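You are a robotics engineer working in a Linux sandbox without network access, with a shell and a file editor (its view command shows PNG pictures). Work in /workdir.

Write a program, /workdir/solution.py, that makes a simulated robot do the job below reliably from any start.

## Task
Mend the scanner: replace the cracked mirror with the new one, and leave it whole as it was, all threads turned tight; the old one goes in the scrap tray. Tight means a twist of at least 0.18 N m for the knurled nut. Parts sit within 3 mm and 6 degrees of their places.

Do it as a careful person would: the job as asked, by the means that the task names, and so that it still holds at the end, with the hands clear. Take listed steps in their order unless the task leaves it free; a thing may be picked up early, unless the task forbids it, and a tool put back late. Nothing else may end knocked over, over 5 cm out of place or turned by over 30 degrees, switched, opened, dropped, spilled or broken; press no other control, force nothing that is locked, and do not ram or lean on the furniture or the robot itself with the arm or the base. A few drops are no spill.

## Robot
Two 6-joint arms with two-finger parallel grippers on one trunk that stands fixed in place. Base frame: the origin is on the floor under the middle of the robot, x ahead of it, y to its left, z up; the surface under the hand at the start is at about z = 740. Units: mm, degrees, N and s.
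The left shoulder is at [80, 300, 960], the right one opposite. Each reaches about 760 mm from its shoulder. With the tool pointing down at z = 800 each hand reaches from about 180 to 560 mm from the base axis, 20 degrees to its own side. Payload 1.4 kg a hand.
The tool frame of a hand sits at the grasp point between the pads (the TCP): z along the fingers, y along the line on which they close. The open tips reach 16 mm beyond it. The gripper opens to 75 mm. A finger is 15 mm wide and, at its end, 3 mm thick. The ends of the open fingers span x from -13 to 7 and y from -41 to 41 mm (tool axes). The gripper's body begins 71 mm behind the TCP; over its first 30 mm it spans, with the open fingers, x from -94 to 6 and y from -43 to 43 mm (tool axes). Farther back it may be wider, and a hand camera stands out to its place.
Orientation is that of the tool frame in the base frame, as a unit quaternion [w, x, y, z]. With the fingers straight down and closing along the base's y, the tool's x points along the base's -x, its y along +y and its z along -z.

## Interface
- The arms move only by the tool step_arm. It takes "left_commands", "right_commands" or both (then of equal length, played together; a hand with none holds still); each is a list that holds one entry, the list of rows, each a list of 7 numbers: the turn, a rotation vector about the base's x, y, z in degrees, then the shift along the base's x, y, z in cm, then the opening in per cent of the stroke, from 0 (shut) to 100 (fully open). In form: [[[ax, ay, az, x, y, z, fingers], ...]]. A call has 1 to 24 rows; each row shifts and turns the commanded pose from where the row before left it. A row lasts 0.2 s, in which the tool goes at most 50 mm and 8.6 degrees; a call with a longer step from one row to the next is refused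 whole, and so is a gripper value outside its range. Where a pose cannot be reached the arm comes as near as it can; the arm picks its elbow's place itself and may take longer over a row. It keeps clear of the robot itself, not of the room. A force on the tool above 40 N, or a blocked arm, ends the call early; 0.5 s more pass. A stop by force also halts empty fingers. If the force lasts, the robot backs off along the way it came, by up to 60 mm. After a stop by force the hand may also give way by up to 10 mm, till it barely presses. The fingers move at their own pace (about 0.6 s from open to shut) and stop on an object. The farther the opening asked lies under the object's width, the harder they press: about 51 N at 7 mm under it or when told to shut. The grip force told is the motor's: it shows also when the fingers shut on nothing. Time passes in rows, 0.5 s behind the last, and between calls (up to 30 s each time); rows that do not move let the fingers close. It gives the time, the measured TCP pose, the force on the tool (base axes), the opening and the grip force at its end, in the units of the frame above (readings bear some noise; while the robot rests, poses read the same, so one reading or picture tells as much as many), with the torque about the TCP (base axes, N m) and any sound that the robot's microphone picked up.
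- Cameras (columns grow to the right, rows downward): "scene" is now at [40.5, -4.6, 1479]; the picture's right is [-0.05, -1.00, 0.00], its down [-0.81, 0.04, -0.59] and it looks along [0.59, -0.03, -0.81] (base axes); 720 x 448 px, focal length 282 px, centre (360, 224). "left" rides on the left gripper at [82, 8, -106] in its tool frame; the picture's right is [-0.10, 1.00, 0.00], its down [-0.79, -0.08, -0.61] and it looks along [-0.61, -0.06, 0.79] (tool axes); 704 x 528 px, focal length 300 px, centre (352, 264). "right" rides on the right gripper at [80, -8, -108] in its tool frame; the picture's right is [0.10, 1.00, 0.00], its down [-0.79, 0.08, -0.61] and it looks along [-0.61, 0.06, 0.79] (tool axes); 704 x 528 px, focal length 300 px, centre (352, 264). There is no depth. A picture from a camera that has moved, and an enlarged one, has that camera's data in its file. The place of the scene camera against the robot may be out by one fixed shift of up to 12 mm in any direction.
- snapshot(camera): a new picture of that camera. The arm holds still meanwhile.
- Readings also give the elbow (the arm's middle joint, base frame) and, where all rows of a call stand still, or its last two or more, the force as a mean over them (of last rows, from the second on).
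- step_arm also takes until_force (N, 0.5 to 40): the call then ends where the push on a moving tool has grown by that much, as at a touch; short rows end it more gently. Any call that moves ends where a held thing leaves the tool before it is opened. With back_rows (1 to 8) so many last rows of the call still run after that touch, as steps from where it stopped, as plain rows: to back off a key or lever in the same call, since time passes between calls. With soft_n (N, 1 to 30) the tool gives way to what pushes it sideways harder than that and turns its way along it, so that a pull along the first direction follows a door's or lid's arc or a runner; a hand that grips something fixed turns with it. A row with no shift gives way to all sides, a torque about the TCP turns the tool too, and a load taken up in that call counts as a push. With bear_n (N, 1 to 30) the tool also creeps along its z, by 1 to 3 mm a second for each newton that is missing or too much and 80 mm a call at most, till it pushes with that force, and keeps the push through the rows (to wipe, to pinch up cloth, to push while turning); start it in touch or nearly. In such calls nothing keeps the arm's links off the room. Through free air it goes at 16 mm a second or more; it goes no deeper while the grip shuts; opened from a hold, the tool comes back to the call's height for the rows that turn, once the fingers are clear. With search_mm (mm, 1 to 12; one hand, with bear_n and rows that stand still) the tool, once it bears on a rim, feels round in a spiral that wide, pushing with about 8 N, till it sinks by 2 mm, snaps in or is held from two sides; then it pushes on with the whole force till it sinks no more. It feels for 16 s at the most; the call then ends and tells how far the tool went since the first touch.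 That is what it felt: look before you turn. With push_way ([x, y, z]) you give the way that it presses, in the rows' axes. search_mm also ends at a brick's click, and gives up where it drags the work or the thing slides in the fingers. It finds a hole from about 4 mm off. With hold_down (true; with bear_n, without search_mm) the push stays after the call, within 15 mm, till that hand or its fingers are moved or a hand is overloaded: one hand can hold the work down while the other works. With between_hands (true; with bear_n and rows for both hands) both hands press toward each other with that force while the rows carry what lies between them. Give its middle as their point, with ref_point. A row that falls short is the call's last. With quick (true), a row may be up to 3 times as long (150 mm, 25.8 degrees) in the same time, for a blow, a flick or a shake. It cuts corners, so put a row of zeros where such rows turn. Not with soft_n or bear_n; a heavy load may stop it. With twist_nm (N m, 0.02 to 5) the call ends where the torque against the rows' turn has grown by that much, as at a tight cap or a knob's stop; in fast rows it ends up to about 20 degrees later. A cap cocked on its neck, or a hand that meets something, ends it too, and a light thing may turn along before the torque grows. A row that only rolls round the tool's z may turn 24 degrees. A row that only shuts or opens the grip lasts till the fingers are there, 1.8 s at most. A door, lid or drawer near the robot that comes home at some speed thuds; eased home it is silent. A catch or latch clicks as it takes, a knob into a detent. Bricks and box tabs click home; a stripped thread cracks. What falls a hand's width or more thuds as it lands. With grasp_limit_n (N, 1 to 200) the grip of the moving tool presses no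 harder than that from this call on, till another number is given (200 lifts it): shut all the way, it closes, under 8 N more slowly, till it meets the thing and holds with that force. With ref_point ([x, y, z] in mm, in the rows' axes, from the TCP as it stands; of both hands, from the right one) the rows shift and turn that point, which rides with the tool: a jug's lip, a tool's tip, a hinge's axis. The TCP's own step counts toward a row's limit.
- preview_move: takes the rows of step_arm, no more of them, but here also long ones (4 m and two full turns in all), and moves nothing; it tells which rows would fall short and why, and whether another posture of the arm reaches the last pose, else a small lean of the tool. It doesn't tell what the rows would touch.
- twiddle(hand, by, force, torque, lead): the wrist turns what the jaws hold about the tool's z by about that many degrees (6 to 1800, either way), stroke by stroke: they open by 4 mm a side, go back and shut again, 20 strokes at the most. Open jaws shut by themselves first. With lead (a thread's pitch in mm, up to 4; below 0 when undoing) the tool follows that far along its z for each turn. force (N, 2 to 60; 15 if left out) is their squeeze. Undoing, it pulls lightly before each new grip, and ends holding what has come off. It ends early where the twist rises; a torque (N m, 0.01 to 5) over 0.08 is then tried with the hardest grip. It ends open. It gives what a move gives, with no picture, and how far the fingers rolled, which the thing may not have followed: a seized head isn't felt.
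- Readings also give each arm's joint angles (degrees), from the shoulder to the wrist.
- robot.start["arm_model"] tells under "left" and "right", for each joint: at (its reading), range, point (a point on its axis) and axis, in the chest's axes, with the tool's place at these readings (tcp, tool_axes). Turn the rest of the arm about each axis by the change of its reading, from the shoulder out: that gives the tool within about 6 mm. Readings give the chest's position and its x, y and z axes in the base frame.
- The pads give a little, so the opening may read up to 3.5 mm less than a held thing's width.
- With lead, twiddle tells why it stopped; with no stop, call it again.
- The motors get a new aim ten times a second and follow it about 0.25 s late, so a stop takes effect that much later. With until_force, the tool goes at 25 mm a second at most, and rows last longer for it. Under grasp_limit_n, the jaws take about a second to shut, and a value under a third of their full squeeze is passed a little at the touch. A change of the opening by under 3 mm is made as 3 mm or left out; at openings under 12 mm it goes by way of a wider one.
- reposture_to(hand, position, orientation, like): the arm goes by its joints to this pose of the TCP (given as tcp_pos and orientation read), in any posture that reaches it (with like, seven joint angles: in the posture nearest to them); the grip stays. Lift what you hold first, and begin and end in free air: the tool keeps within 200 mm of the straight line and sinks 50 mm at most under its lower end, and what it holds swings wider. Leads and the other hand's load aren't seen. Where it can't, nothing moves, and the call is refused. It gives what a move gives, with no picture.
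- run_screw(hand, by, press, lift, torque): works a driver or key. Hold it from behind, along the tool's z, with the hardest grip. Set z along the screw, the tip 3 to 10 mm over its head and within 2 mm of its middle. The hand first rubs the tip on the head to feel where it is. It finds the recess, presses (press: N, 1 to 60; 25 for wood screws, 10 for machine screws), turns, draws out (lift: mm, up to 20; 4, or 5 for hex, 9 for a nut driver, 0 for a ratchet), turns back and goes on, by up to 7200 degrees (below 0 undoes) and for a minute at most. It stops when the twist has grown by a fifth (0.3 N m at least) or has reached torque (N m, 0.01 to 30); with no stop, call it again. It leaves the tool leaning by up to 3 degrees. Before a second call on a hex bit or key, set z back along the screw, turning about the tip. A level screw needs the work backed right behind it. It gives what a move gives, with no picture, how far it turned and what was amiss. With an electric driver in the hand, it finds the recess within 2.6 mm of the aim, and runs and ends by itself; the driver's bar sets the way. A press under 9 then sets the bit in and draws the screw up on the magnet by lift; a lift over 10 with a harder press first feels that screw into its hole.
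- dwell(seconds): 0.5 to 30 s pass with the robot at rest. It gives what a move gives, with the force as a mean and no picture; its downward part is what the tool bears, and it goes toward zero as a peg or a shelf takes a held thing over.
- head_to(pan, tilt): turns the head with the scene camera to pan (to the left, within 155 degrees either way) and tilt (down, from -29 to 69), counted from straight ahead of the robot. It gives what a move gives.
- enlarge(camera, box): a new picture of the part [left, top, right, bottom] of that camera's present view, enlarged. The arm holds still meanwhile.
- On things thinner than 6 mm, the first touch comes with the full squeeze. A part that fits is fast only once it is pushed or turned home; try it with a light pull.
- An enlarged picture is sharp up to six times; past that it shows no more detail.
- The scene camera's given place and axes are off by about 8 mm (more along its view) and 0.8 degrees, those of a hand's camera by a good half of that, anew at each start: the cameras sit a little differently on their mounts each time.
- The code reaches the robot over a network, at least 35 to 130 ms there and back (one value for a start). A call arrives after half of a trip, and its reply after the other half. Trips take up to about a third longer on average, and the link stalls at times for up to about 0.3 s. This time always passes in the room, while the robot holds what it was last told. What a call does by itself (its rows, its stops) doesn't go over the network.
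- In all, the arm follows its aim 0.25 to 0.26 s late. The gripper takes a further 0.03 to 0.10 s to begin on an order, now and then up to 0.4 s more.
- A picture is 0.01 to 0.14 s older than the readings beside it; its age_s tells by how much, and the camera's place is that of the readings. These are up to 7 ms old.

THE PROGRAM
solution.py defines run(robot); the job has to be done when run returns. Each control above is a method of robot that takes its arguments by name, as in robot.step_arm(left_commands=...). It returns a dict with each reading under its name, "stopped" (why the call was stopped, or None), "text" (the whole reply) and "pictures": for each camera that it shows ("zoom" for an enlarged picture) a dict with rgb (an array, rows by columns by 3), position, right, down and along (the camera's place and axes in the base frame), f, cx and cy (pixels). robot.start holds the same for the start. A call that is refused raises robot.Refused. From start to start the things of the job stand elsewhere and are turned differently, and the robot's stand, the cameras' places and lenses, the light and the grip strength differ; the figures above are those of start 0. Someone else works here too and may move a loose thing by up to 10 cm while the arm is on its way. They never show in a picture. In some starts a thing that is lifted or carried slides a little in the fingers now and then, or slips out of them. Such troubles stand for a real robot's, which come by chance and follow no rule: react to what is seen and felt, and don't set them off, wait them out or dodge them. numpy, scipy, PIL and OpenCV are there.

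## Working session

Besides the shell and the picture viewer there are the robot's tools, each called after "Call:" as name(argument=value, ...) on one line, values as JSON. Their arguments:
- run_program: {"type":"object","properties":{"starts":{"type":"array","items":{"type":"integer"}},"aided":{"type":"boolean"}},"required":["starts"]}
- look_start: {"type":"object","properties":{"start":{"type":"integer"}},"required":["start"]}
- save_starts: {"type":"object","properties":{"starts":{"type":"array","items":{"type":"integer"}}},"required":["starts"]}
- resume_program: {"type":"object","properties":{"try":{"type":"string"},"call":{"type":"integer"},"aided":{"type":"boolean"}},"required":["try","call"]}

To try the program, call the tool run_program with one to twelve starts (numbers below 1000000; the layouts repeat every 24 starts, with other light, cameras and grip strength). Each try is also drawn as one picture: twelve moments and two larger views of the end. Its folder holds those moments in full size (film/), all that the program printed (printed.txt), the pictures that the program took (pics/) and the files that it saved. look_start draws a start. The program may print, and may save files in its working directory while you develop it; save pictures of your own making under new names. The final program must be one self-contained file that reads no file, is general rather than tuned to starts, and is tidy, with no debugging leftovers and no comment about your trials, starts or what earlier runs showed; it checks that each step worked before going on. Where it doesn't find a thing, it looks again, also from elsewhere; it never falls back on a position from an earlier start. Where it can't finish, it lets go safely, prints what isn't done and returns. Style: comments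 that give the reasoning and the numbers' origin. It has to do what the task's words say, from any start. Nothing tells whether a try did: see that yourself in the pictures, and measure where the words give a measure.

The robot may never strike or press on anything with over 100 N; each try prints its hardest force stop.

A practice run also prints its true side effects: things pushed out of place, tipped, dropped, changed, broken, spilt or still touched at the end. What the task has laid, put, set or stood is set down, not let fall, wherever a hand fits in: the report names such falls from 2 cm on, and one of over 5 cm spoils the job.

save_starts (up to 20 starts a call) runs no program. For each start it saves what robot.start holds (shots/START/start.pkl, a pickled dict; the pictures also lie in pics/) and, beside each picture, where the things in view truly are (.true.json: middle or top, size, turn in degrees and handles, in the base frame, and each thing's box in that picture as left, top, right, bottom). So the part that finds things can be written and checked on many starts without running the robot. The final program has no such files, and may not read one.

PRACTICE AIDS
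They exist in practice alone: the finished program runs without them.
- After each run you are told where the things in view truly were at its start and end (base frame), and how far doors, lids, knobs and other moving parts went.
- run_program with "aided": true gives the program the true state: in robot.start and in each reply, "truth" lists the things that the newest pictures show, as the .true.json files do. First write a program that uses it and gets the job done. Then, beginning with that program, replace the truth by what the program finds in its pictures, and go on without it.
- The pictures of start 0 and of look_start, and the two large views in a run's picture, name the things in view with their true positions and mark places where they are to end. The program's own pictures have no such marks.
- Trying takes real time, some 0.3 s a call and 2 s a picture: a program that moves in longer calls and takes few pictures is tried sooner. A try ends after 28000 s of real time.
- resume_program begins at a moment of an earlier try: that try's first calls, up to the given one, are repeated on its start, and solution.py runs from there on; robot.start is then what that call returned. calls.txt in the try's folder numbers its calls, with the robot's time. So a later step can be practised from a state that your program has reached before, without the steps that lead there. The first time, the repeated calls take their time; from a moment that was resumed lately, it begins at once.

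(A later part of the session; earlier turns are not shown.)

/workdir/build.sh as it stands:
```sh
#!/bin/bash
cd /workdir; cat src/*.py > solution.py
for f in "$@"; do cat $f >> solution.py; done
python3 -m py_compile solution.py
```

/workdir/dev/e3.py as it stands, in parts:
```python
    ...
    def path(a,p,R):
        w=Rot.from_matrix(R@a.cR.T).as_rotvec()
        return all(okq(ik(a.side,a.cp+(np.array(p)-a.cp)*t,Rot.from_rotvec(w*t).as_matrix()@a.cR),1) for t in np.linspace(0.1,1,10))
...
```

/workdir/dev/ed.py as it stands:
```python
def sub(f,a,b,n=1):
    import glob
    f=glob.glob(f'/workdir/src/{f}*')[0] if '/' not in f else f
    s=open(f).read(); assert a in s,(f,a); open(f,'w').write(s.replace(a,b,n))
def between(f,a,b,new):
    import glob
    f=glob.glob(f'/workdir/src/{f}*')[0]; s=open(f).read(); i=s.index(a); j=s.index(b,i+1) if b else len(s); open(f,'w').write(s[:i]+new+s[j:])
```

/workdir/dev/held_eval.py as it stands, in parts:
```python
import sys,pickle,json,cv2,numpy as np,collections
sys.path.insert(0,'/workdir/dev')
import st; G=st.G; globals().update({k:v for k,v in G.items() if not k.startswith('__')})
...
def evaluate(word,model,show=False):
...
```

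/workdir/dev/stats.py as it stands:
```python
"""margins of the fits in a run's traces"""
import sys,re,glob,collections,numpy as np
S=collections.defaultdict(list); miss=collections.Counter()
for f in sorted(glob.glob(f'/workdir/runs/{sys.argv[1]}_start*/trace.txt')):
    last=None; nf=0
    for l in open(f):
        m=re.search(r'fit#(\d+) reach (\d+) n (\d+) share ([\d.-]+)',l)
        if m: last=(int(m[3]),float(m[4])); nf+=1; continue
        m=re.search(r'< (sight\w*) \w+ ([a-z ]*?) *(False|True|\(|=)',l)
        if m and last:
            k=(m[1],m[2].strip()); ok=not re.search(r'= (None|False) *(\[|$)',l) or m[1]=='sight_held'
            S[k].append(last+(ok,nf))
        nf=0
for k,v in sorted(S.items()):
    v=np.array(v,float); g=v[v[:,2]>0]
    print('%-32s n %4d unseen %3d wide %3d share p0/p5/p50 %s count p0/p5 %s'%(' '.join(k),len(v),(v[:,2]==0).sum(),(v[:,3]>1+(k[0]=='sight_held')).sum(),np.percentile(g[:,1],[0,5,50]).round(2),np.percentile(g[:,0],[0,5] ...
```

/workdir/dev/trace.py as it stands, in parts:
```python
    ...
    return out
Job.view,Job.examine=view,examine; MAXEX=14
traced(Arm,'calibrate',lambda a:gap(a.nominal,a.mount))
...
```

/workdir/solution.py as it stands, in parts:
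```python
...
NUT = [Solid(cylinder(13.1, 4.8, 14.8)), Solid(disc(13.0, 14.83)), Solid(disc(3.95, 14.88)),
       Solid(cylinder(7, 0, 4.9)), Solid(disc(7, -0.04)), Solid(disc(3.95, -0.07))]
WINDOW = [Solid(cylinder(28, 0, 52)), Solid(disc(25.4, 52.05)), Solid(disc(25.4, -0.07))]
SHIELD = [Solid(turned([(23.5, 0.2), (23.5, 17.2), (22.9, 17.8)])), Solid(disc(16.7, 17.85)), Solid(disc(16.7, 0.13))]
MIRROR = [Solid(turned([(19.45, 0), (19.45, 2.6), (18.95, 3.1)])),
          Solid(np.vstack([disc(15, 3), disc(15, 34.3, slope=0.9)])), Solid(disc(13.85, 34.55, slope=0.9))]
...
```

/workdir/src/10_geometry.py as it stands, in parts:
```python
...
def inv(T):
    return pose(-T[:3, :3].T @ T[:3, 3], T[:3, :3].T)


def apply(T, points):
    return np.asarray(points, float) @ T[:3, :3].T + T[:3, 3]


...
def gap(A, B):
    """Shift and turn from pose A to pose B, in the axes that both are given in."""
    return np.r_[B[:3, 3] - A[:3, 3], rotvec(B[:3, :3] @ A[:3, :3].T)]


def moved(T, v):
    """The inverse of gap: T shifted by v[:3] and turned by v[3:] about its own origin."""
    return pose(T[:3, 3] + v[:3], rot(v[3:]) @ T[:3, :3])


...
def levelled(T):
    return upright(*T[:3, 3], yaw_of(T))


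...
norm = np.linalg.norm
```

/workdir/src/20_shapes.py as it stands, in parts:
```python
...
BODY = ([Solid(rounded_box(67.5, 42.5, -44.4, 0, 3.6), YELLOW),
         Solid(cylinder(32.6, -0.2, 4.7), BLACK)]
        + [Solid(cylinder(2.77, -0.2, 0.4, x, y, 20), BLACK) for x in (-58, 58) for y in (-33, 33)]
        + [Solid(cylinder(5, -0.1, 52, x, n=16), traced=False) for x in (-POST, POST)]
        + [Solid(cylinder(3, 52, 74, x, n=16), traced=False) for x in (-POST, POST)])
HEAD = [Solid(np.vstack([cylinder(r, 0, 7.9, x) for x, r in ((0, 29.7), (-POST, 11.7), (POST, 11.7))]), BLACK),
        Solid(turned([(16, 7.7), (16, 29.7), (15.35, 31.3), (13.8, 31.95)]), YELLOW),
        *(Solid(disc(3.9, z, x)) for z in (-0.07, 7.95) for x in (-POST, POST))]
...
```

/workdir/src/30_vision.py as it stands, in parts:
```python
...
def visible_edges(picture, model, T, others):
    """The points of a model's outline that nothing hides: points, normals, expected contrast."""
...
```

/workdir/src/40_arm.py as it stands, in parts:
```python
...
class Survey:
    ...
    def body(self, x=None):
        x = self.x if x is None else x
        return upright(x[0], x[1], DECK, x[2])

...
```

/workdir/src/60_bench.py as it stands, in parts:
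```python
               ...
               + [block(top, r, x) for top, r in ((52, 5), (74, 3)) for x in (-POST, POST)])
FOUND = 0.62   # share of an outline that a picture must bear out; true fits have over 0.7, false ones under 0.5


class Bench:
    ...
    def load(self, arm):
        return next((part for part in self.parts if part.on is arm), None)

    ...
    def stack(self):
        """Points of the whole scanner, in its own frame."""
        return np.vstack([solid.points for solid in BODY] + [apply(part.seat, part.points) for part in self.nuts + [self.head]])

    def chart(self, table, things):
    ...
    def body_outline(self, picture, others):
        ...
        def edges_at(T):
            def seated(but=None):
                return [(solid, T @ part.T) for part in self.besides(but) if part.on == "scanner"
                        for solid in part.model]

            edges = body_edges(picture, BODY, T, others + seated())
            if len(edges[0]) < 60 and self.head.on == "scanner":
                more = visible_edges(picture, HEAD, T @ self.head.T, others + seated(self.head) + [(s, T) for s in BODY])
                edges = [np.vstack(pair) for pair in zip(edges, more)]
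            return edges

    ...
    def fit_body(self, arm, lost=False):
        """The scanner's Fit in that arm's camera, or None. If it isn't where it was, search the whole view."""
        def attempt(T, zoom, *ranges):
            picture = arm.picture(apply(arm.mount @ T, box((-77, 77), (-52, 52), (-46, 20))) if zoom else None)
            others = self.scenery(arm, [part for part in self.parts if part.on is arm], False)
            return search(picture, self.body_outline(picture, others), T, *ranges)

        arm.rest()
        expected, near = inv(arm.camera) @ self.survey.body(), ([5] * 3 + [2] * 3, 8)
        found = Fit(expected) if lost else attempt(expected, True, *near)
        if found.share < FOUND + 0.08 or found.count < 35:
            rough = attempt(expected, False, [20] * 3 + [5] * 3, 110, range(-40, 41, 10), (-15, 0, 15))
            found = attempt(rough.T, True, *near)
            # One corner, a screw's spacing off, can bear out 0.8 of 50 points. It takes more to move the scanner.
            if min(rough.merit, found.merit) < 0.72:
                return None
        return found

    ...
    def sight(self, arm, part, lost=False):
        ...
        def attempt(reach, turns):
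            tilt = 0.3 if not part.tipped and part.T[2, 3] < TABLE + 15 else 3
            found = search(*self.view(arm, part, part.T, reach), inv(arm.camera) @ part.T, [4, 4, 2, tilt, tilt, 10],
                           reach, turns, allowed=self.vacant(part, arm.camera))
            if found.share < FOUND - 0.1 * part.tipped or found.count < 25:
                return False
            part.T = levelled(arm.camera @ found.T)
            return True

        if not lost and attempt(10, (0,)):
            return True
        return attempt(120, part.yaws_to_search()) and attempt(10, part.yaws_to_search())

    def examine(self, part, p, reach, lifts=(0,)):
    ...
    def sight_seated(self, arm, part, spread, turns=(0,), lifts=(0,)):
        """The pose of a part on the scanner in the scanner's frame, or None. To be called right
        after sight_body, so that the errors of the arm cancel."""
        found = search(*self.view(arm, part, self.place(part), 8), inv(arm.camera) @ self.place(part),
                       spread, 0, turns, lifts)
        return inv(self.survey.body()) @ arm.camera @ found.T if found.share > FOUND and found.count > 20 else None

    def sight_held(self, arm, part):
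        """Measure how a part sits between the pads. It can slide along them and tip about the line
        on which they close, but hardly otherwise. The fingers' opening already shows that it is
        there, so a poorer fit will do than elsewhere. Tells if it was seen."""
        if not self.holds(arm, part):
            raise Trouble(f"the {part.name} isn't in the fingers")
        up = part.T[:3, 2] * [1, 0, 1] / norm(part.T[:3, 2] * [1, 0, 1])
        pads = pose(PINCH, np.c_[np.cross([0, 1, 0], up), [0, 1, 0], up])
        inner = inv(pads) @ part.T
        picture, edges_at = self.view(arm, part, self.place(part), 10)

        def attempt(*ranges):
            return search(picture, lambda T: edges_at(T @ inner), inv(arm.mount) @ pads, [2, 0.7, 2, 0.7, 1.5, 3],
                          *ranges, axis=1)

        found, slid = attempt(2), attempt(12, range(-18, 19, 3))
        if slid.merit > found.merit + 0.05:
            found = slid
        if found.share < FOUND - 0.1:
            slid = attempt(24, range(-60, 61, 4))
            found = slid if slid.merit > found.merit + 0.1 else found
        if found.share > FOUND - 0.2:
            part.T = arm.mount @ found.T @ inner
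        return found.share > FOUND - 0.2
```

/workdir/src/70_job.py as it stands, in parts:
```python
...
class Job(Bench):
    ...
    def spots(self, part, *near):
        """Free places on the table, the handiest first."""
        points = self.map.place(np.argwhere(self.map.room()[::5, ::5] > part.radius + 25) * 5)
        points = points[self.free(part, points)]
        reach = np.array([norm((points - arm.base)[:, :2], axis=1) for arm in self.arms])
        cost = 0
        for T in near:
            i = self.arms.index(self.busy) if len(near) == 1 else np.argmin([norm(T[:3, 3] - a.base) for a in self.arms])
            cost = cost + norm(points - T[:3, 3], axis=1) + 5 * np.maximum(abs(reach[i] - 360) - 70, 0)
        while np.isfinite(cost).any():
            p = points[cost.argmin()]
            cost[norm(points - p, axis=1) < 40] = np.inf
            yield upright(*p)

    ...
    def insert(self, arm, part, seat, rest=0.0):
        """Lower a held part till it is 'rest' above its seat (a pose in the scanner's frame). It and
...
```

View /tmp/a.png

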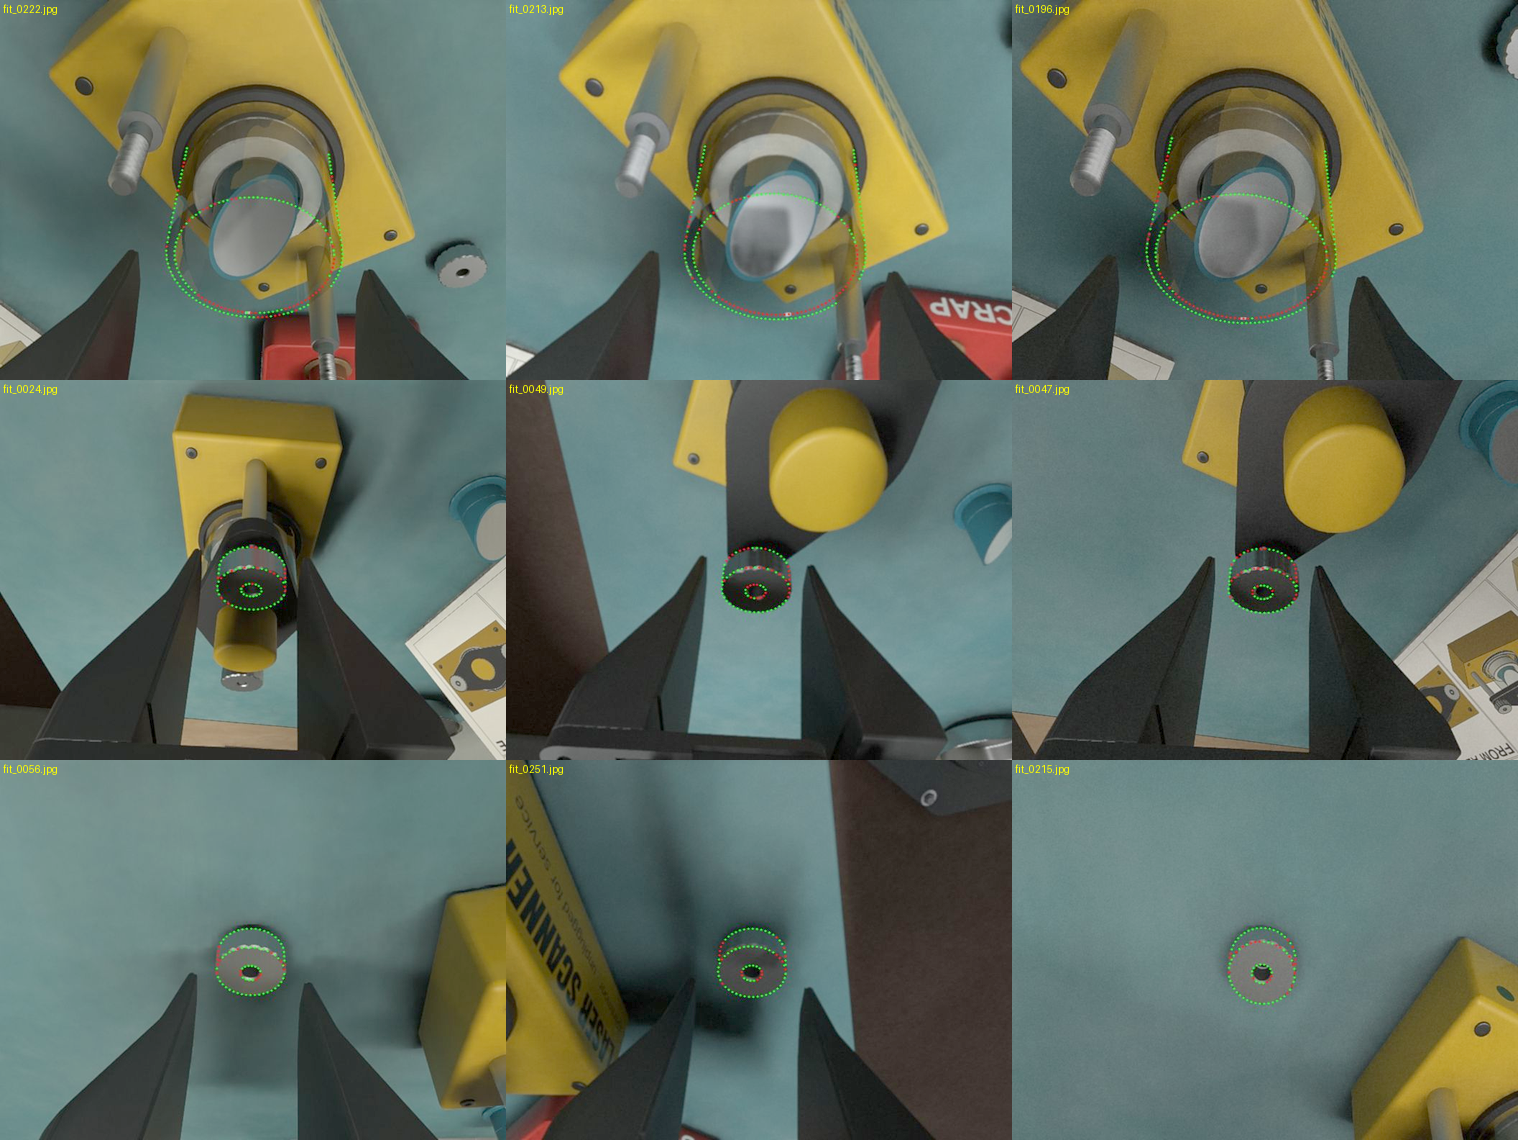

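```bash
cd /workdir && for k in "< sight .* nut" "< sight .* window" "sight_seated .* nut"; do echo "$k"; for d in 97 98 99 100 101 102 103 104 105 106 107; do grep -B1 -E "$k" runs/039_start$d/trace.txt | grep "fit#" | sed -E 's/.*fit#([0-9]+).*share ([0-9.]+).*/\2/'; done | sort | head -12 | tr '\n' ' '; echo; done; echo wide; grep -h "reach 120" runs/039_start*/trace.txt | sed -E 's/.* n ([0-9]+) share ([0-9.]+).*/\2/' | sort | awk '{h[int($1*10)]++}END{for(i=0;i<11;i++)printf "%.1f:%d ",i/10,h[i]}'
```

```text
< sight .* nut
0.63 0.65 0.66 0.67 0.68 0.69 0.70 0.70 0.70 0.70 0.71 0.71 
< sight .* window
0.69 0.70 0.74 0.74 0.75 0.76 0.76 0.76 0.77 0.77 0.77 0.78 
sight_seated .* nut
0.57 0.57 0.58 0.61 0.63 0.63 0.63 0.63 0.63 0.64 0.64 0.65 
wide
0.0:1 0.1:19 0.2:66 0.3:106 0.4:115 0.5:128 0.6:99 0.7:68 0.8:27 0.9:32 1.0:4 
```

```bash
cd /workdir && cat > /tmp/p.py <<'E'
import sys; sys.path.insert(0,'/workdir/dev')
from ed import *
sub('60','''FOUND = 0.62   # share of an outline that a picture must bear out; true fits have over 0.7, false ones under 0.5
''','''# The share of an outline that a picture must bear out; clutter bears out up to half of one by chance.
# Less will do to confirm a part where it is expected, as the knurl and the clear window show only two thirds.
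FOUND, CONFIRMED = 0.62, 0.52
''')
sub('60','''            if found.share < FOUND - 0.1 * part.tipped or found.count < 25:
                return False
            part.T = levelled(arm.camera @ found.T)
            return True
''','''            T = levelled(arm.camera @ found.T)
            expected = part.tipped or norm(gap(part.T, T)[:3]) < 5
            if found.share < (CONFIRMED if expected else FOUND) or found.count < 25:
                return False
            part.T = T
            return True
''')
sub('60','''        return inv(self.survey.body()) @ arm.camera @ found.T if found.share > FOUND and found.count > 20 else None
''','''        seen = found.share > CONFIRMED and found.count > 20
        return inv(self.survey.body()) @ arm.camera @ found.T if seen else None
''')
sub('60','''        if found.share < FOUND - 0.1:
            slid = attempt(24, range(-60, 61, 4))
            found = slid if slid.merit > found.merit + 0.1 else found
        if found.share > FOUND - 0.2:
            part.T = arm.mount @ found.T @ inner
        return found.share > FOUND - 0.2
''','''        if found.share < CONFIRMED:
            slid = attempt(24, range(-60, 61, 4))
            found = slid if slid.merit > found.merit + 0.1 else found
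        seen = found.share > CONFIRMED - 0.1
        if seen:
            part.T = arm.mount @ found.T @ inner
        return seen
''')
sub('60','''        return np.vstack([solid.points for solid in BODY] + [apply(part.seat, part.points) for part in self.nuts + [self.head]])
''','''        on_top = [apply(part.seat, part.points) for part in self.nuts + [self.head]]
        return np.vstack([solid.points for solid in BODY] + on_top)
''')
sub('60','''                more = visible_edges(picture, HEAD, T @ self.head.T, others + seated(self.head) + [(s, T) for s in BODY])
''','''                hiding = others + seated(self.head) + [(solid, T) for solid in BODY]
                more = visible_edges(picture, HEAD, T @ self.head.T, hiding)
''')
sub('60','''            # One corner, a screw's spacing off, can bear out 0.8 of 50 points. It takes more to move the scanner.
''','''            # The corners look alike, so one of them seen alone isn't enough to take the scanner as moved.
''')
between('70','''        reach = np.array([norm((points - arm.base)''','''        while np.isfinite(cost).any():''','''        cost = 0
        for T in near:
            arm = self.busy if len(near) == 1 else min(self.arms, key=lambda arm: norm(T[:3, 3] - arm.base))
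            reach = norm((points - arm.base)[:, :2], axis=1)   # a hand has most room 290 to 430 mm from its base
            cost = cost + norm(points - T[:3, 3], axis=1) + 5 * np.maximum(abs(reach - 360) - 70, 0)
''')
E
cat dev/ed.py; python3 /tmp/p.py; sed -n 34,52p src/70_job.py; awk 'length>120{print FILENAME": "FNR": "length}' src/*.py
```

```text
def sub(f,a,b,n=1):
    import glob
    f=glob.glob(f'/workdir/src/{f}*')[0] if '/' not in f else f
    s=open(f).read(); assert a in s,(f,a); open(f,'w').write(s.replace(a,b,n))
def between(f,a,b,new):
    import glob
    f=glob.glob(f'/workdir/src/{f}*')[0]; s=open(f).read(); i=s.index(a); j=s.index(b,i+1) if b else len(s); open(f,'w').write(s[:i]+new+s[j:])

    def spots(self, part, *near):
        """Free places on the table, the handiest first."""
        points = self.map.place(np.argwhere(self.map.room()[::5, ::5] > part.radius + 25) * 5)
        points = points[self.free(part, points)]
        cost = 0
        for T in near:
            arm = self.busy if len(near) == 1 else min(self.arms, key=lambda arm: norm(T[:3, 3] - arm.base))
            reach = norm((points - arm.base)[:, :2], axis=1)   # a hand has most room 290 to 430 mm from its base
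            cost = cost + norm(points - T[:3, 3], axis=1) + 5 * np.maximum(abs(reach - 360) - 70, 0)
        while np.isfinite(cost).any():
            p = points[cost.argmin()]
            cost[norm(points - p, axis=1) < 40] = np.inf
            yield upright(*p)

    def plan(self, part, goal, turns):
        """Arm, lean, the hand's yaw against the part's, and the pose at which to put the part down:
        the goal, or else a place on the table from which a new grip, or the other arm, reaches it.
        With no goal, any free place will do. The last value tells whether that ends the move."""
```

```bash
cd /workdir && sed -i 's/MAXEX=14/MAXEX=40/' dev/trace.py && ./build.sh dev/trace.py && python3 -m pyflakes solution.py 2>/dev/null | head; cat > /tmp/e1.py <<'E'
exec(open('/workdir/dev/held_eval.py').read())
S[:]=S[::3]
for w,m in (('nut',NUT),('head',HEAD),('window',WINDOW),('shield',SHIELD),('mirror',MIRROR)): evaluate(w,m,False)
E
python3 /tmp/e1.py; cp -r src /tmp/src_040
```

```text
Traceback (most recent call last):
  File "/tmp/e1.py", line 3, in <module>
    for w,m in (('nut',NUT),('head',HEAD),('window',WINDOW),('shield',SHIELD),('mirror',MIRROR)): evaluate(w,m,False)
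                                                                                                  ~~~~~~~~^^^^^^^^^^^
  File "<string>", line 34, in evaluate
    return _quantile_unchecked(
        a, q, axis, out, overwrite_input, method, keepdims, weights)
    return _ureduce(a,
                    func=_quantile_ureduce_func,
    ...<5 lines>...
                    overwrite_input=overwrite_input,
                    method=method)
    r = func(a, **kwargs)
    result = _quantile(arr,
                       quantiles=q,
    ...<2 lines>...
                       out=out,
                       weights=wgt)
    slices_having_nans = np.isnan(arr[-1, ...])
                                  ~~~^^^^^^^^^
IndexError: index -1 is out of bounds for axis 0 with size 0
```

```bash
cd /workdir && sed -i '/S\[:\]=/d' /tmp/e1.py && python3 /tmp/e1.py | cut -c1-120
```

```text
nut n 93 odd 0 share [71. 81.] jump p50/p90 [[0.4, 0.04, 0.31, 0.06, 0.22, 0.14], [0.86, 0.14, 0.81, 0.16, 0.52, 0.33]]
head n 47 odd 4 share [77. 86.] jump p50/p90 [[0.06, 0.03, 0.08, 0.04, 0.08, 0.06], [0.2, 0.08, 0.32, 0.12, 0.19, 0.23]]
window n 49 odd 3 share [60. 71.] jump p50/p90 [[0.11, 0.1, 0.09, 0.17, 0.1, 0.81], [0.59, 0.28, 0.31, 0.46, 0.24, 1.86]
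shield n 49 odd 0 share [83. 90.] jump p50/p90 [[0.06, 0.02, 0.11, 0.05, 0.1, 0.56], [0.18, 0.04, 0.22, 0.16, 0.2, 1.51]
mirror n 85 odd 4 share [72. 85.] jump p50/p90 [[0.08, 0.03, 0.05, 0.09, 0.15, 0.14], [0.8, 0.1, 0.83, 0.21, 0.88, 0.97]
```

Call:
run_program(starts=[120,121,122,123,124,125,126,127,128,129,130,131])

```text
start 120: the program ran to its end; ended at 1472 s after 882 calls; force stops 0; side effects: none; picture: runs/040_start120/film.png
truly, at the start (base frame, mm): scanner body middle [504.0, -289.0, 800.0], turned -83.0 degrees; mirror middle [650.0, -280.0, 764.0], turned 129.0 degrees; light shield middle [504.0, -289.0, 795.0], turned -83.0 degrees; scanner window middle [504.0, -289.0, 812.0], turned -83.0 degrees; laser head middle [504.0, -289.0, 854.0], turned -83.0 degrees; knurled nut middle [498.0, -238.0, 854.0], turned -83.0 degrees; knurled nut middle [510.0, -341.0, 854.0], turned -83.0 degrees; cracked mirror middle [504.0, -289.0, 810.0], turned -83.0 degrees; scan scrap top [562.0, -99.0, 744.0], turned -106.0 degrees; scrap tray middle [562.0, -99.0, 755.0], turned -106.0 degrees
truly, at the end (base frame, mm): scanner body middle [504.0, -290.0, 800.0], turned -83.0 degrees; mirror middle [504.0, -289.0, 810.0], turned -83.0 degrees; light shield middle [504.0, -289.0, 795.0], turned -80.0 degrees; scanner window middle [503.0, -289.0, 812.0], turned -89.0 degrees; laser head middle [503.0, -290.0, 854.0], turned -83.0 degrees; knurled nut middle [497.0, -238.0, 854.0], turned -49.0 degrees; knurled nut middle [510.0, -341.0, 854.0], turned -42.0 degrees; cracked mirror middle [566.0, -96.0, 768.0], turned -86.0 degrees; scan scrap top [562.0, -99.0, 744.0], turned -106.0 degrees
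While trying to fit the new mirror: the hand has no room to fit the new mirror.
While trying to fit the window: the window has been moved.
A nut is tight: the twist read 0.39 N m.
A nut is tight: the twist read 0.36 N m.
The scanner is mended.
calls 882 t 1471.8

start 121: the program ran to its end; ended at 1407 s after 823 calls; force stops 0; side effects: none; picture: runs/040_start121/film.png
truly, at the start (base frame, mm): scanner body middle [495.0, -231.0, 800.0], turned -82.0 degrees; mirror middle [653.0, -197.0, 764.0], turned -175.0 degrees; light shield middle [495.0, -231.0, 795.0], turned -82.0 degrees; scanner window middle [495.0, -231.0, 812.0], turned -82.0 degrees; laser head middle [495.0, -231.0, 854.0], turned -82.0 degrees; knurled nut middle [487.0, -179.0, 854.0], turned -82.0 degrees; knurled nut middle [502.0, -282.0, 854.0], turned -82.0 degrees; cracked mirror middle [495.0, -231.0, 810.0], turned -82.0 degrees; scan scrap top [526.0, -19.0, 744.0], turned 65.0 degrees; scrap tray middle [526.0, -19.0, 755.0], turned 65.0 degrees
truly, at the end (base frame, mm): scanner body middle [494.0, -231.0, 800.0], turned -82.0 degrees; mirror middle [494.0, -231.0, 810.0], turned -82.0 degrees; light shield middle [494.0, -232.0, 795.0], turned -76.0 degrees; scanner window middle [494.0, -231.0, 812.0], turned -73.0 degrees; laser head middle [494.0, -231.0, 854.0], turned -82.0 degrees; knurled nut middle [487.0, -179.0, 854.0], turned -42.0 degrees; knurled nut middle [502.0, -282.0, 854.0], turned -38.0 degrees; cracked mirror middle [527.0, -17.0, 768.0], turned -64.0 degrees; scan scrap top [526.0, -19.0, 744.0], turned 65.0 degrees
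A nut is tight: the twist read 0.39 N m.
A nut is tight: the twist read 0.36 N m.
The scanner is mended.
calls 823 t 1407.0

start 122: the program ran to its end; ended at 1354 s after 793 calls; force stops 0; side effects: none; picture: runs/040_start122/film.png
truly, at the start (base frame, mm): scanner body middle [450.0, -145.0, 800.0], turned -102.0 degrees; mirror middle [603.0, -217.0, 764.0], turned 120.0 degrees; light shield middle [450.0, -145.0, 795.0], turned -102.0 degrees; scanner window middle [450.0, -145.0, 812.0], turned -102.0 degrees; laser head middle [450.0, -145.0, 854.0], turned -102.0 degrees; knurled nut middle [461.0, -94.0, 854.0], turned -102.0 degrees; knurled nut middle [439.0, -196.0, 854.0], turned -102.0 degrees; cracked mirror middle [450.0, -145.0, 810.0], turned -102.0 degrees; scan scrap top [499.0, 52.0, 744.0], turned -57.0 degrees; scrap tray middle [499.0, 52.0, 755.0], turned -57.0 degrees
truly, at the end (base frame, mm): scanner body middle [449.0, -144.0, 800.0], turned -102.0 degrees; mirror middle [449.0, -144.0, 810.0], turned -100.0 degrees; light shield middle [449.0, -143.0, 795.0], turned -99.0 degrees; scanner window middle [449.0, -144.0, 812.0], turned -100.0 degrees; laser head middle [449.0, -144.0, 854.0], turned -102.0 degrees; knurled nut middle [460.0, -93.0, 854.0], turned -53.0 degrees; knurled nut middle [439.0, -195.0, 854.0], turned -150.0 degrees; cracked mirror middle [501.0, 55.0, 768.0], turned -17.0 degrees; scan scrap top [499.0, 53.0, 744.0], turned -58.0 degrees
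A nut is tight: the twist read 0.40 N m.
A nut is tight: the twist read 0.37 N m.
The scanner is mended.
calls 793 t 1353.6

start 123: the program ran to its end; ended at 1602 s after 881 calls; force stops 0; side effects: none; picture: runs/040_start123/film.png
truly, at the start (base frame, mm): scanner body middle [537.0, -282.0, 800.0], turned -125.0 degrees; mirror middle [575.0, -426.0, 764.0], turned 16.0 degrees; light shield middle [536.0, -282.0, 795.0], turned -125.0 degrees; scanner window middle [536.0, -282.0, 812.0], turned -125.0 degrees; laser head middle [536.0, -282.0, 854.0], turned -125.0 degrees; knurled nut middle [566.0, -239.0, 854.0], turned -125.0 degrees; knurled nut middle [507.0, -325.0, 854.0], turned -125.0 degrees; cracked mirror middle [536.0, -282.0, 810.0], turned -125.0 degrees; scan scrap top [511.0, 47.0, 744.0], turned -86.0 degrees; scrap tray middle [511.0, 47.0, 755.0], turned -86.0 degrees
truly, at the end (base frame, mm): scanner body middle [536.0, -281.0, 800.0], turned -126.0 degrees; mirror middle [536.0, -281.0, 810.0], turned -125.0 degrees; light shield middle [537.0, -281.0, 795.0], turned -123.0 degrees; scanner window middle [536.0, -281.0, 812.0], turned -122.0 degrees; laser head middle [537.0, -280.0, 854.0], turned -126.0 degrees; knurled nut middle [566.0, -239.0, 854.0], turned -29.0 degrees; knurled nut middle [506.0, -323.0, 854.0], turned -76.0 degrees; cracked mirror middle [515.0, 51.0, 768.0], turned -35.0 degrees; scan scrap top [511.0, 47.0, 744.0], turned -86.0 degrees
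A nut is tight: the twist read 0.38 N m.
A nut is tight: the twist read 0.38 N m.
The scanner is mended.
calls 881 t 1602.2

start 124: the program ran to its end; ended at 1699 s after 957 calls; force stops 0; side effects: none; picture: runs/040_start124/film.png
truly, at the start (base frame, mm): scanner body middle [461.0, -65.0, 800.0], turned -95.0 degrees; mirror middle [575.0, -60.0, 764.0], turned -149.0 degrees; light shield middle [461.0, -65.0, 795.0], turned -95.0 degrees; scanner window middle [461.0, -65.0, 812.0], turned -95.0 degrees; laser head middle [461.0, -65.0, 854.0], turned -95.0 degrees; knurled nut middle [465.0, -14.0, 854.0], turned -95.0 degrees; knurled nut middle [456.0, -117.0, 854.0], turned -95.0 degrees; cracked mirror middle [461.0, -65.0, 810.0], turned -95.0 degrees; scan scrap top [552.0, 259.0, 744.0], turned -91.0 degrees; scrap tray middle [552.0, 259.0, 755.0], turned -91.0 degrees
truly, at the end (base frame, mm): scanner body middle [461.0, -66.0, 800.0], turned -96.0 degrees; mirror middle [460.0, -66.0, 810.0], turned -93.0 degrees; light shield middle [460.0, -66.0, 795.0], turned -83.0 degrees; scanner window middle [460.0, -66.0, 812.0], turned -85.0 degrees; laser head middle [460.0, -66.0, 854.0], turned -96.0 degrees; knurled nut middle [466.0, -14.0, 854.0], turned -109.0 degrees; knurled nut middle [455.0, -117.0, 854.0], turned -111.0 degrees; cracked mirror middle [552.0, 258.0, 768.0], turned -2.0 degrees; scan scrap top [552.0, 259.0, 744.0], turned -91.0 degrees
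While trying to take a nut off: the right hand was stopped: stopped in row 11 (right hand): the held thing left the tool; the commanded pose is now the measured one.
While trying to fit the new mirror: the hand has no room to fit the new mirror.
A nut is tight: the twist read 0.39 N m.
A nut is tight: the twist read 0.41 N m.
The scanner is mended.
calls 957 t 1698.8

start 125: the program ran to its end; ended at 1949 s after 1047 calls; force stops 0; side effects: none; picture: runs/040_start125/film.png
truly, at the start (base frame, mm): scanner body middle [487.0, 31.0, 800.0], turned -178.0 degrees; mirror middle [520.0, -178.0, 764.0], turned 131.0 degrees; laser head middle [487.0, 31.0, 854.0], turned -178.0 degrees; knurled nut middle [539.0, 32.0, 854.0], turned -178.0 degrees; knurled nut middle [435.0, 29.0, 854.0], turned -178.0 degrees; scan scrap top [606.0, 251.0, 744.0], turned -64.0 degrees; scrap tray middle [606.0, 251.0, 755.0], turned -64.0 degrees
truly, at the end (base frame, mm): scanner body middle [487.0, 30.0, 800.0], turned -178.0 degrees; light shield middle [487.0, 30.0, 795.0], turned -178.0 degrees; scanner window middle [487.0, 30.0, 812.0], turned -169.0 degrees; laser head middle [487.0, 30.0, 854.0], turned -178.0 degrees; knurled nut middle [539.0, 32.0, 854.0], turned -124.0 degrees; knurled nut middle [435.0, 29.0, 854.0], turned -179.0 degrees; cracked mirror middle [615.0, 249.0, 768.0], turned -85.0 degrees; scan scrap top [607.0, 251.0, 744.0], turned -64.0 degrees
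While trying to fit the new mirror: the hand has no room to fit the new mirror.
A nut is tight: the twist read 0.39 N m.
While trying to put a nut on and turn it tight: the nut has been moved.
A nut is tight: the twist read 0.36 N m.
The scanner is mended.
calls 1047 t 1949.3

start 126: the program ran to its end; ended at 1440 s after 779 calls; force stops 0; side effects: none; picture: runs/040_start126/film.png
truly, at the start (base frame, mm): scanner body middle [463.0, -395.0, 800.0], turned -168.0 degrees; mirror middle [430.0, -524.0, 764.0], turned 160.0 degrees; light shield middle [463.0, -395.0, 795.0], turned -168.0 degrees; scanner window middle [463.0, -395.0, 812.0], turned -168.0 degrees; laser head middle [463.0, -395.0, 854.0], turned -168.0 degrees; knurled nut middle [514.0, -385.0, 854.0], turned -168.0 degrees; knurled nut middle [413.0, -406.0, 854.0], turned -168.0 degrees; cracked mirror middle [463.0, -395.0, 810.0], turned -168.0 degrees; scan scrap top [429.0, -161.0, 744.0], turned -65.0 degrees; scrap tray middle [429.0, -161.0, 755.0], turned -65.0 degrees; leaflet middle [682.0, -245.0, 873.0], turned -90.0 degrees
truly, at the end (base frame, mm): scanner body middle [463.0, -396.0, 800.0], turned -169.0 degrees; mirror middle [463.0, -396.0, 810.0], turned -169.0 degrees; light shield middle [463.0, -396.0, 795.0], turned -167.0 degrees; scanner window middle [463.0, -396.0, 812.0], turned -176.0 degrees; laser head middle [463.0, -396.0, 854.0], turned -169.0 degrees; knurled nut middle [515.0, -387.0, 854.0], turned -176.0 degrees; knurled nut middle [412.0, -406.0, 854.0], turned -72.0 degrees; cracked mirror middle [430.0, -161.0, 768.0], turned -155.0 degrees; scan scrap top [429.0, -161.0, 744.0], turned -65.0 degrees
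A nut is tight: the twist read 0.37 N m.
A nut is tight: the twist read 0.38 N m.
The scanner is mended.
calls 779 t 1440.2

start 127: the program ran to its end; ended at 1663 s after 902 calls; force stops 0; side effects: none; picture: runs/040_start127/film.png
truly, at the start (base frame, mm): scanner body middle [488.0, -70.0, 800.0], turned -22.0 degrees; mirror middle [474.0, -222.0, 764.0], turned -27.0 degrees; light shield middle [488.0, -70.0, 795.0], turned -22.0 degrees; scanner window middle [488.0, -70.0, 812.0], turned -22.0 degrees; laser head middle [488.0, -70.0, 854.0], turned -22.0 degrees; knurled nut middle [440.0, -50.0, 854.0], turned -22.0 degrees; knurled nut middle [536.0, -89.0, 854.0], turned -22.0 degrees; cracked mirror middle [488.0, -70.0, 810.0], turned -22.0 degrees; scan scrap top [538.0, 96.0, 744.0], turned -81.0 degrees; scrap tray middle [538.0, 96.0, 755.0], turned -81.0 degrees
truly, at the end (base frame, mm): scanner body middle [488.0, -73.0, 800.0], turned -26.0 degrees; mirror middle [487.0, -73.0, 810.0], turned -26.0 degrees; light shield middle [488.0, -73.0, 795.0], turned -28.0 degrees; scanner window middle [488.0, -73.0, 812.0], turned -29.0 degrees; laser head middle [488.0, -73.0, 854.0], turned -26.0 degrees; knurled nut middle [441.0, -50.0, 854.0], turned 11.0 degrees; knurled nut middle [534.0, -95.0, 854.0], turned 59.0 degrees; cracked mirror middle [544.0, 104.0, 768.0], turned 0.0 degrees; scan scrap top [539.0, 96.0, 744.0], turned -81.0 degrees
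While trying to put the cracked mirror in the scrap tray: the cracked mirror has been moved.
A nut is tight: the twist read 0.41 N m.
A nut is tight: the twist read 0.36 N m.
The scanner is mended.
calls 902 t 1663.4

start 128: the program ran to its end; ended at 1432 s after 848 calls; force stops 0; side effects: none; picture: runs/040_start128/film.png
truly, at the start (base frame, mm): scanner body middle [467.0, -108.0, 800.0], turned -25.0 degrees; mirror middle [439.0, -379.0, 764.0], turned -60.0 degrees; light shield middle [467.0, -108.0, 795.0], turned -25.0 degrees; scanner window middle [467.0, -108.0, 812.0], turned -25.0 degrees; laser head middle [467.0, -108.0, 854.0], turned -25.0 degrees; knurled nut middle [420.0, -86.0, 854.0], turned -25.0 degrees; knurled nut middle [514.0, -130.0, 854.0], turned -25.0 degrees; cracked mirror middle [467.0, -108.0, 810.0], turned -25.0 degrees; scan scrap top [427.0, 132.0, 744.0], turned -120.0 degrees; scrap tray middle [427.0, 132.0, 755.0], turned -120.0 degrees
truly, at the end (base frame, mm): scanner body middle [467.0, -110.0, 800.0], turned -27.0 degrees; mirror middle [467.0, -110.0, 810.0], turned -27.0 degrees; light shield middle [466.0, -110.0, 795.0], turned -29.0 degrees; scanner window middle [467.0, -110.0, 812.0], turned -28.0 degrees; laser head middle [467.0, -109.0, 854.0], turned -27.0 degrees; knurled nut middle [421.0, -86.0, 854.0], turned 10.0 degrees; knurled nut middle [514.0, -133.0, 854.0], turned -22.0 degrees; cracked mirror middle [430.0, 136.0, 768.0], turned -50.0 degrees; scan scrap top [427.0, 132.0, 744.0], turned -120.0 degrees
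A nut is tight: the twist read 0.39 N m.
A nut is tight: the twist read 0.46 N m.
The scanner is mended.
calls 848 t 1431.6

start 129: the program ran to its end; ended at 1368 s after 804 calls; force stops 0; side effects: none; picture: runs/040_start129/film.png
truly, at the start (base frame, mm): scanner body middle [382.0, -205.0, 800.0], turned -58.0 degrees; mirror middle [575.0, -216.0, 764.0], turned 86.0 degrees; light shield middle [382.0, -205.0, 795.0], turned -58.0 degrees; scanner window middle [382.0, -205.0, 812.0], turned -58.0 degrees; laser head middle [382.0, -205.0, 854.0], turned -58.0 degrees; knurled nut middle [355.0, -161.0, 854.0], turned -58.0 degrees; knurled nut middle [410.0, -249.0, 854.0], turned -58.0 degrees; cracked mirror middle [382.0, -205.0, 810.0], turned -58.0 degrees; scan scrap top [478.0, -16.0, 744.0], turned -112.0 degrees; scrap tray middle [478.0, -16.0, 755.0], turned -112.0 degrees
truly, at the end (base frame, mm): scanner body middle [382.0, -205.0, 800.0], turned -59.0 degrees; light shield middle [382.0, -204.0, 795.0], turned -61.0 degrees; scanner window middle [382.0, -205.0, 812.0], turned -50.0 degrees; laser head middle [383.0, -205.0, 854.0], turned -59.0 degrees; knurled nut middle [355.0, -161.0, 854.0], turned -23.0 degrees; knurled nut middle [409.0, -250.0, 854.0], turned -14.0 degrees; cracked mirror middle [479.0, -19.0, 768.0], turned -82.0 degrees; scan scrap top [479.0, -15.0, 744.0], turned -112.0 degrees
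A nut is tight: the twist read 0.37 N m.
A nut is tight: the twist read 0.39 N m.
The scanner is mended.
calls 804 t 1367.5

start 130: the program ran to its end; ended at 1539 s after 869 calls; force stops 0; side effects: none; picture: runs/040_start130/film.png
truly, at the start (base frame, mm): scanner body middle [377.0, -111.0, 800.0], turned -137.0 degrees; mirror middle [583.0, -148.0, 764.0], turned -54.0 degrees; light shield middle [377.0, -111.0, 795.0], turned -137.0 degrees; scanner window middle [377.0, -111.0, 812.0], turned -137.0 degrees; laser head middle [377.0, -111.0, 854.0], turned -137.0 degrees; knurled nut middle [415.0, -75.0, 854.0], turned -137.0 degrees; knurled nut middle [339.0, -146.0, 854.0], turned -137.0 degrees; cracked mirror middle [377.0, -111.0, 810.0], turned -137.0 degrees; scan scrap top [458.0, 92.0, 744.0], turned 104.0 degrees; scrap tray middle [458.0, 92.0, 755.0], turned 104.0 degrees
truly, at the end (base frame, mm): scanner body middle [377.0, -111.0, 800.0], turned -137.0 degrees; mirror middle [377.0, -110.0, 810.0], turned -137.0 degrees; light shield middle [378.0, -110.0, 795.0], turned -137.0 degrees; scanner window middle [377.0, -110.0, 812.0], turned -143.0 degrees; laser head middle [377.0, -111.0, 854.0], turned -137.0 degrees; knurled nut middle [415.0, -75.0, 854.0], turned -99.0 degrees; knurled nut middle [339.0, -146.0, 854.0], turned -100.0 degrees; cracked mirror middle [457.0, 94.0, 768.0], turned 164.0 degrees; scan scrap top [458.0, 91.0, 744.0], turned 104.0 degrees
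A nut is tight: the twist read 0.38 N m.
A nut is tight: the twist read 0.37 N m.
The scanner is mended.
calls 869 t 1539.3

start 131: the program ran to its end; ended at 1339 s after 807 calls; force stops 0; side effects: none; picture: runs/040_start131/film.png
truly, at the start (base frame, mm): scanner body middle [506.0, -284.0, 800.0], turned -119.0 degrees; mirror middle [342.0, -141.0, 764.0], turned -120.0 degrees; light shield middle [506.0, -284.0, 795.0], turned -119.0 degrees; scanner window middle [506.0, -284.0, 812.0], turned -119.0 degrees; laser head middle [506.0, -284.0, 854.0], turned -119.0 degrees; knurled nut middle [531.0, -239.0, 854.0], turned -119.0 degrees; knurled nut middle [480.0, -329.0, 854.0], turned -119.0 degrees; cracked mirror middle [506.0, -284.0, 810.0], turned -119.0 degrees; scan scrap top [516.0, 6.0, 744.0], turned 2.0 degrees; scrap tray middle [516.0, 6.0, 755.0], turned 2.0 degrees
truly, at the end (base frame, mm): scanner body middle [506.0, -284.0, 800.0], turned -119.0 degrees; mirror middle [505.0, -284.0, 810.0], turned -120.0 degrees; light shield middle [505.0, -284.0, 795.0], turned -115.0 degrees; scanner window middle [505.0, -284.0, 812.0], turned -107.0 degrees; laser head middle [505.0, -284.0, 854.0], turned -119.0 degrees; knurled nut middle [531.0, -239.0, 854.0], turned -79.0 degrees; knurled nut middle [480.0, -329.0, 854.0], turned -76.0 degrees; cracked mirror middle [519.0, 10.0, 768.0], turned -38.0 degrees; scan scrap top [516.0, 6.0, 744.0], turned 2.0 degrees
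A nut is tight: the twist read 0.44 N m.
A nut is tight: the twist read 0.41 N m.
The scanner is mended.
calls 807 t 1339.3
```

```bash
cd /workdir; for d in runs/040_start*; do echo -n "${d: -3} "; grep -E "< plan (light shield|window) \[" $d/trace.txt | sed -E 's/.*plan ([a-z ]+) \[[^y]*y([-0-9.]+).*= \((\w+) ([0-9]+) ([0-9]+) \[[^y]*y([-0-9.]+).*\] (\w+).*/\1 \2 \6 \7/' | awk '{d=$(NF-1)-$(NF-2); d=(d+540)%360-180; printf "%s %.0f %s; ",$1,d,$NF}'; echo; done; python3 dev/stats.py 040; python3 - <<'E'
import json,glob
t=json.load(open(glob.glob('/workdir/shots/0/pics/*scene.true.json')[0]))
for x in (t if isinstance(t,list) else t.get('things',t)):
    print({k:v for k,v in x.items() if k!='box'})
E
```

```text
120 light 0 True; window 0 True; window 20 True; 
121 light 0 True; window 0 True; 
122 light 0 True; window 0 True; 
123 light 0 True; window 0 True; 
124 light 10 True; window 10 True; 
125 light -70 True; light 0 True; window 0 True; 
126 light 0 True; window 0 True; 
127 light 0 True; window 0 True; 
128 light 0 True; window 0 True; 
129 light 0 True; window 10 True; 
130 light 0 True; window 0 True; 
131 light 0 True; window 0 True; 
sight cracked mirror             n   42 unseen   0 wide   1 share p0/p5/p50 [0.82 0.86 0.97] count p0/p5 [229. 242.]
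sight laser head                 n   36 unseen   0 wide   0 share p0/p5/p50 [0.95 0.96 0.98] count p0/p5 [179. 179.]
sight light shield               n   37 unseen   0 wide   0 share p0/p5/p50 [0.83 0.85 0.92] count p0/p5 [145. 168.]
sight new mirror                 n   69 unseen   0 wide  12 share p0/p5/p50 [0.73 0.77 0.92] count p0/p5 [130. 151.]
sight nut                        n   74 unseen   0 wide   1 share p0/p5/p50 [0.64 0.67 0.74] count p0/p5 [54. 58.]
sight scrap tray                 n   24 unseen   0 wide  12 share p0/p5/p50 [0.73 0.79 0.94] count p0/p5 [ 68. 109.]
sight window                     n   38 unseen   0 wide   0 share p0/p5/p50 [0.68 0.72 0.8 ] count p0/p5 [172. 177.]
sight_body                       n  914 unseen   0 wide  17 share p0/p5/p50 [0.73 0.91 0.97] count p0/p5 [56. 98.]
sight_held cracked mirror        n   42 unseen   0 wide  12 share p0/p5/p50 [0.61 0.62 0.85] count p0/p5 [118. 125.]
sight_held laser head            n   62 unseen   0 wide  12 share p0/p5/p50 [0.76 0.81 0.88] count p0/p5 [92. 95.]
sight_held light shield          n   60 unseen   0 wide  12 share p0/p5/p50 [0.83 0.85 0.91] count p0/p5 [152. 156.]
sight_held new mirror            n   61 unseen   0 wide   0 share p0/p5/p50 [0.67 0.74 0.86] count p0/p5 [74. 81.]
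sight_held nut                   n  120 unseen   0 wide  24 share p0/p5/p50 [0.64 0.72 0.82] count p0/p5 [37. 42.]
sight_held window                n   62 unseen   0 wide  12 share p0/p5/p50 [0.57 0.61 0.69] count p0/p5 [119. 123.]
sight_seated cracked mirror      n   12 unseen   0 wide   0 share p0/p5/p50 [0.86 0.87 0.94] count p0/p5 [162. 165.]
sight_seated laser head          n   12 unseen   0 wide   0 share p0/p5/p50 [0.85 0.86 0.92] count p0/p5 [128. 129.]
sight_seated light shield        n   12 unseen   0 wide   0 share p0/p5/p50 [0.92 0.94 0.98] count p0/p5 [83. 88.]
sight_seated new mirror          n   12 unseen   0 wide   0 share p0/p5/p50 [0.84 0.84 0.88] count p0/p5 [109. 143.]
sight_seated nut                 n  295 unseen   1 wide   0 share p0/p5/p50 [0.6  0.66 0.75] count p0/p5 [48. 54.]
sight_seated window              n   12 unseen   0 wide   0 share p0/p5/p50 [0.59 0.6  0.66] count p0/p5 [117. 119.]
{'name': 'scanner body', 'centre': [504.0, -289.0, 800.0], 'size': [135.0, 85.0, 120.0], 'yaw': -83.0, 'tilt': 0, 'foot_top_z': [740.0, 860.0]}
{'name': 'mirror', 'centre': [650.0, -280.0, 764.0], 'size': [39.0, 39.0, 48.0], 'yaw': 129.0, 'tilt': 0, 'foot_top_z': [740.0, 788.0]}
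{'name': 'light shield', 'centre': [504.0, -289.0, 795.0], 'size': [47.0, 47.0, 18.0], 'yaw': -83.0, 'tilt': 0, 'foot_top_z': [786.0, 804.0]}
{'name': 'scanner window', 'centre': [504.0, -289.0, 812.0], 'size': [56.0, 56.0, 52.0], 'yaw': -83.0, 'tilt': 0, 'foot_top_z': [786.0, 838.0]}
{'name': 'laser head', 'centre': [504.0, -289.0, 854.0], 'size': [127.0, 60.0, 32.0], 'yaw': -83.0, 'tilt': 0, 'foot_top_z': [838.0, 870.0]}
{'name': 'knurled nut', 'centre': [498.0, -238.0, 854.0], 'size': [27.0, 27.0, 15.0], 'yaw': -83.0, 'tilt': 0, 'foot_top_z': [846.0, 861.0]}
{'name': 'knurled nut', 'centre': [510.0, -341.0, 854.0], 'size': [27.0, 27.0, 15.0], 'yaw': -83.0, 'tilt': 0, 'foot_top_z': [846.0, 861.0]}
{'name': 'cracked mirror', 'centre': [504.0, -289.0, 810.0], 'size': [39.0, 39.0, 48.0], 'yaw': -83.0, 'tilt': 0, 'foot_top_z': [786.0, 834.0]}
{'name': 'scan scrap', 'top': [562.0, -99.0, 744.0], 'size': [124.0, 104.0], 'yaw': -106.0}
{'name': 'scrap tray', 'centre': [562.0, -99.0, 755.0], 'size': [130.0, 110.0, 30.0], 'yaw': -106.0, 'tilt': 0, 'foot_top_z': [740.0, 770.0]}
```

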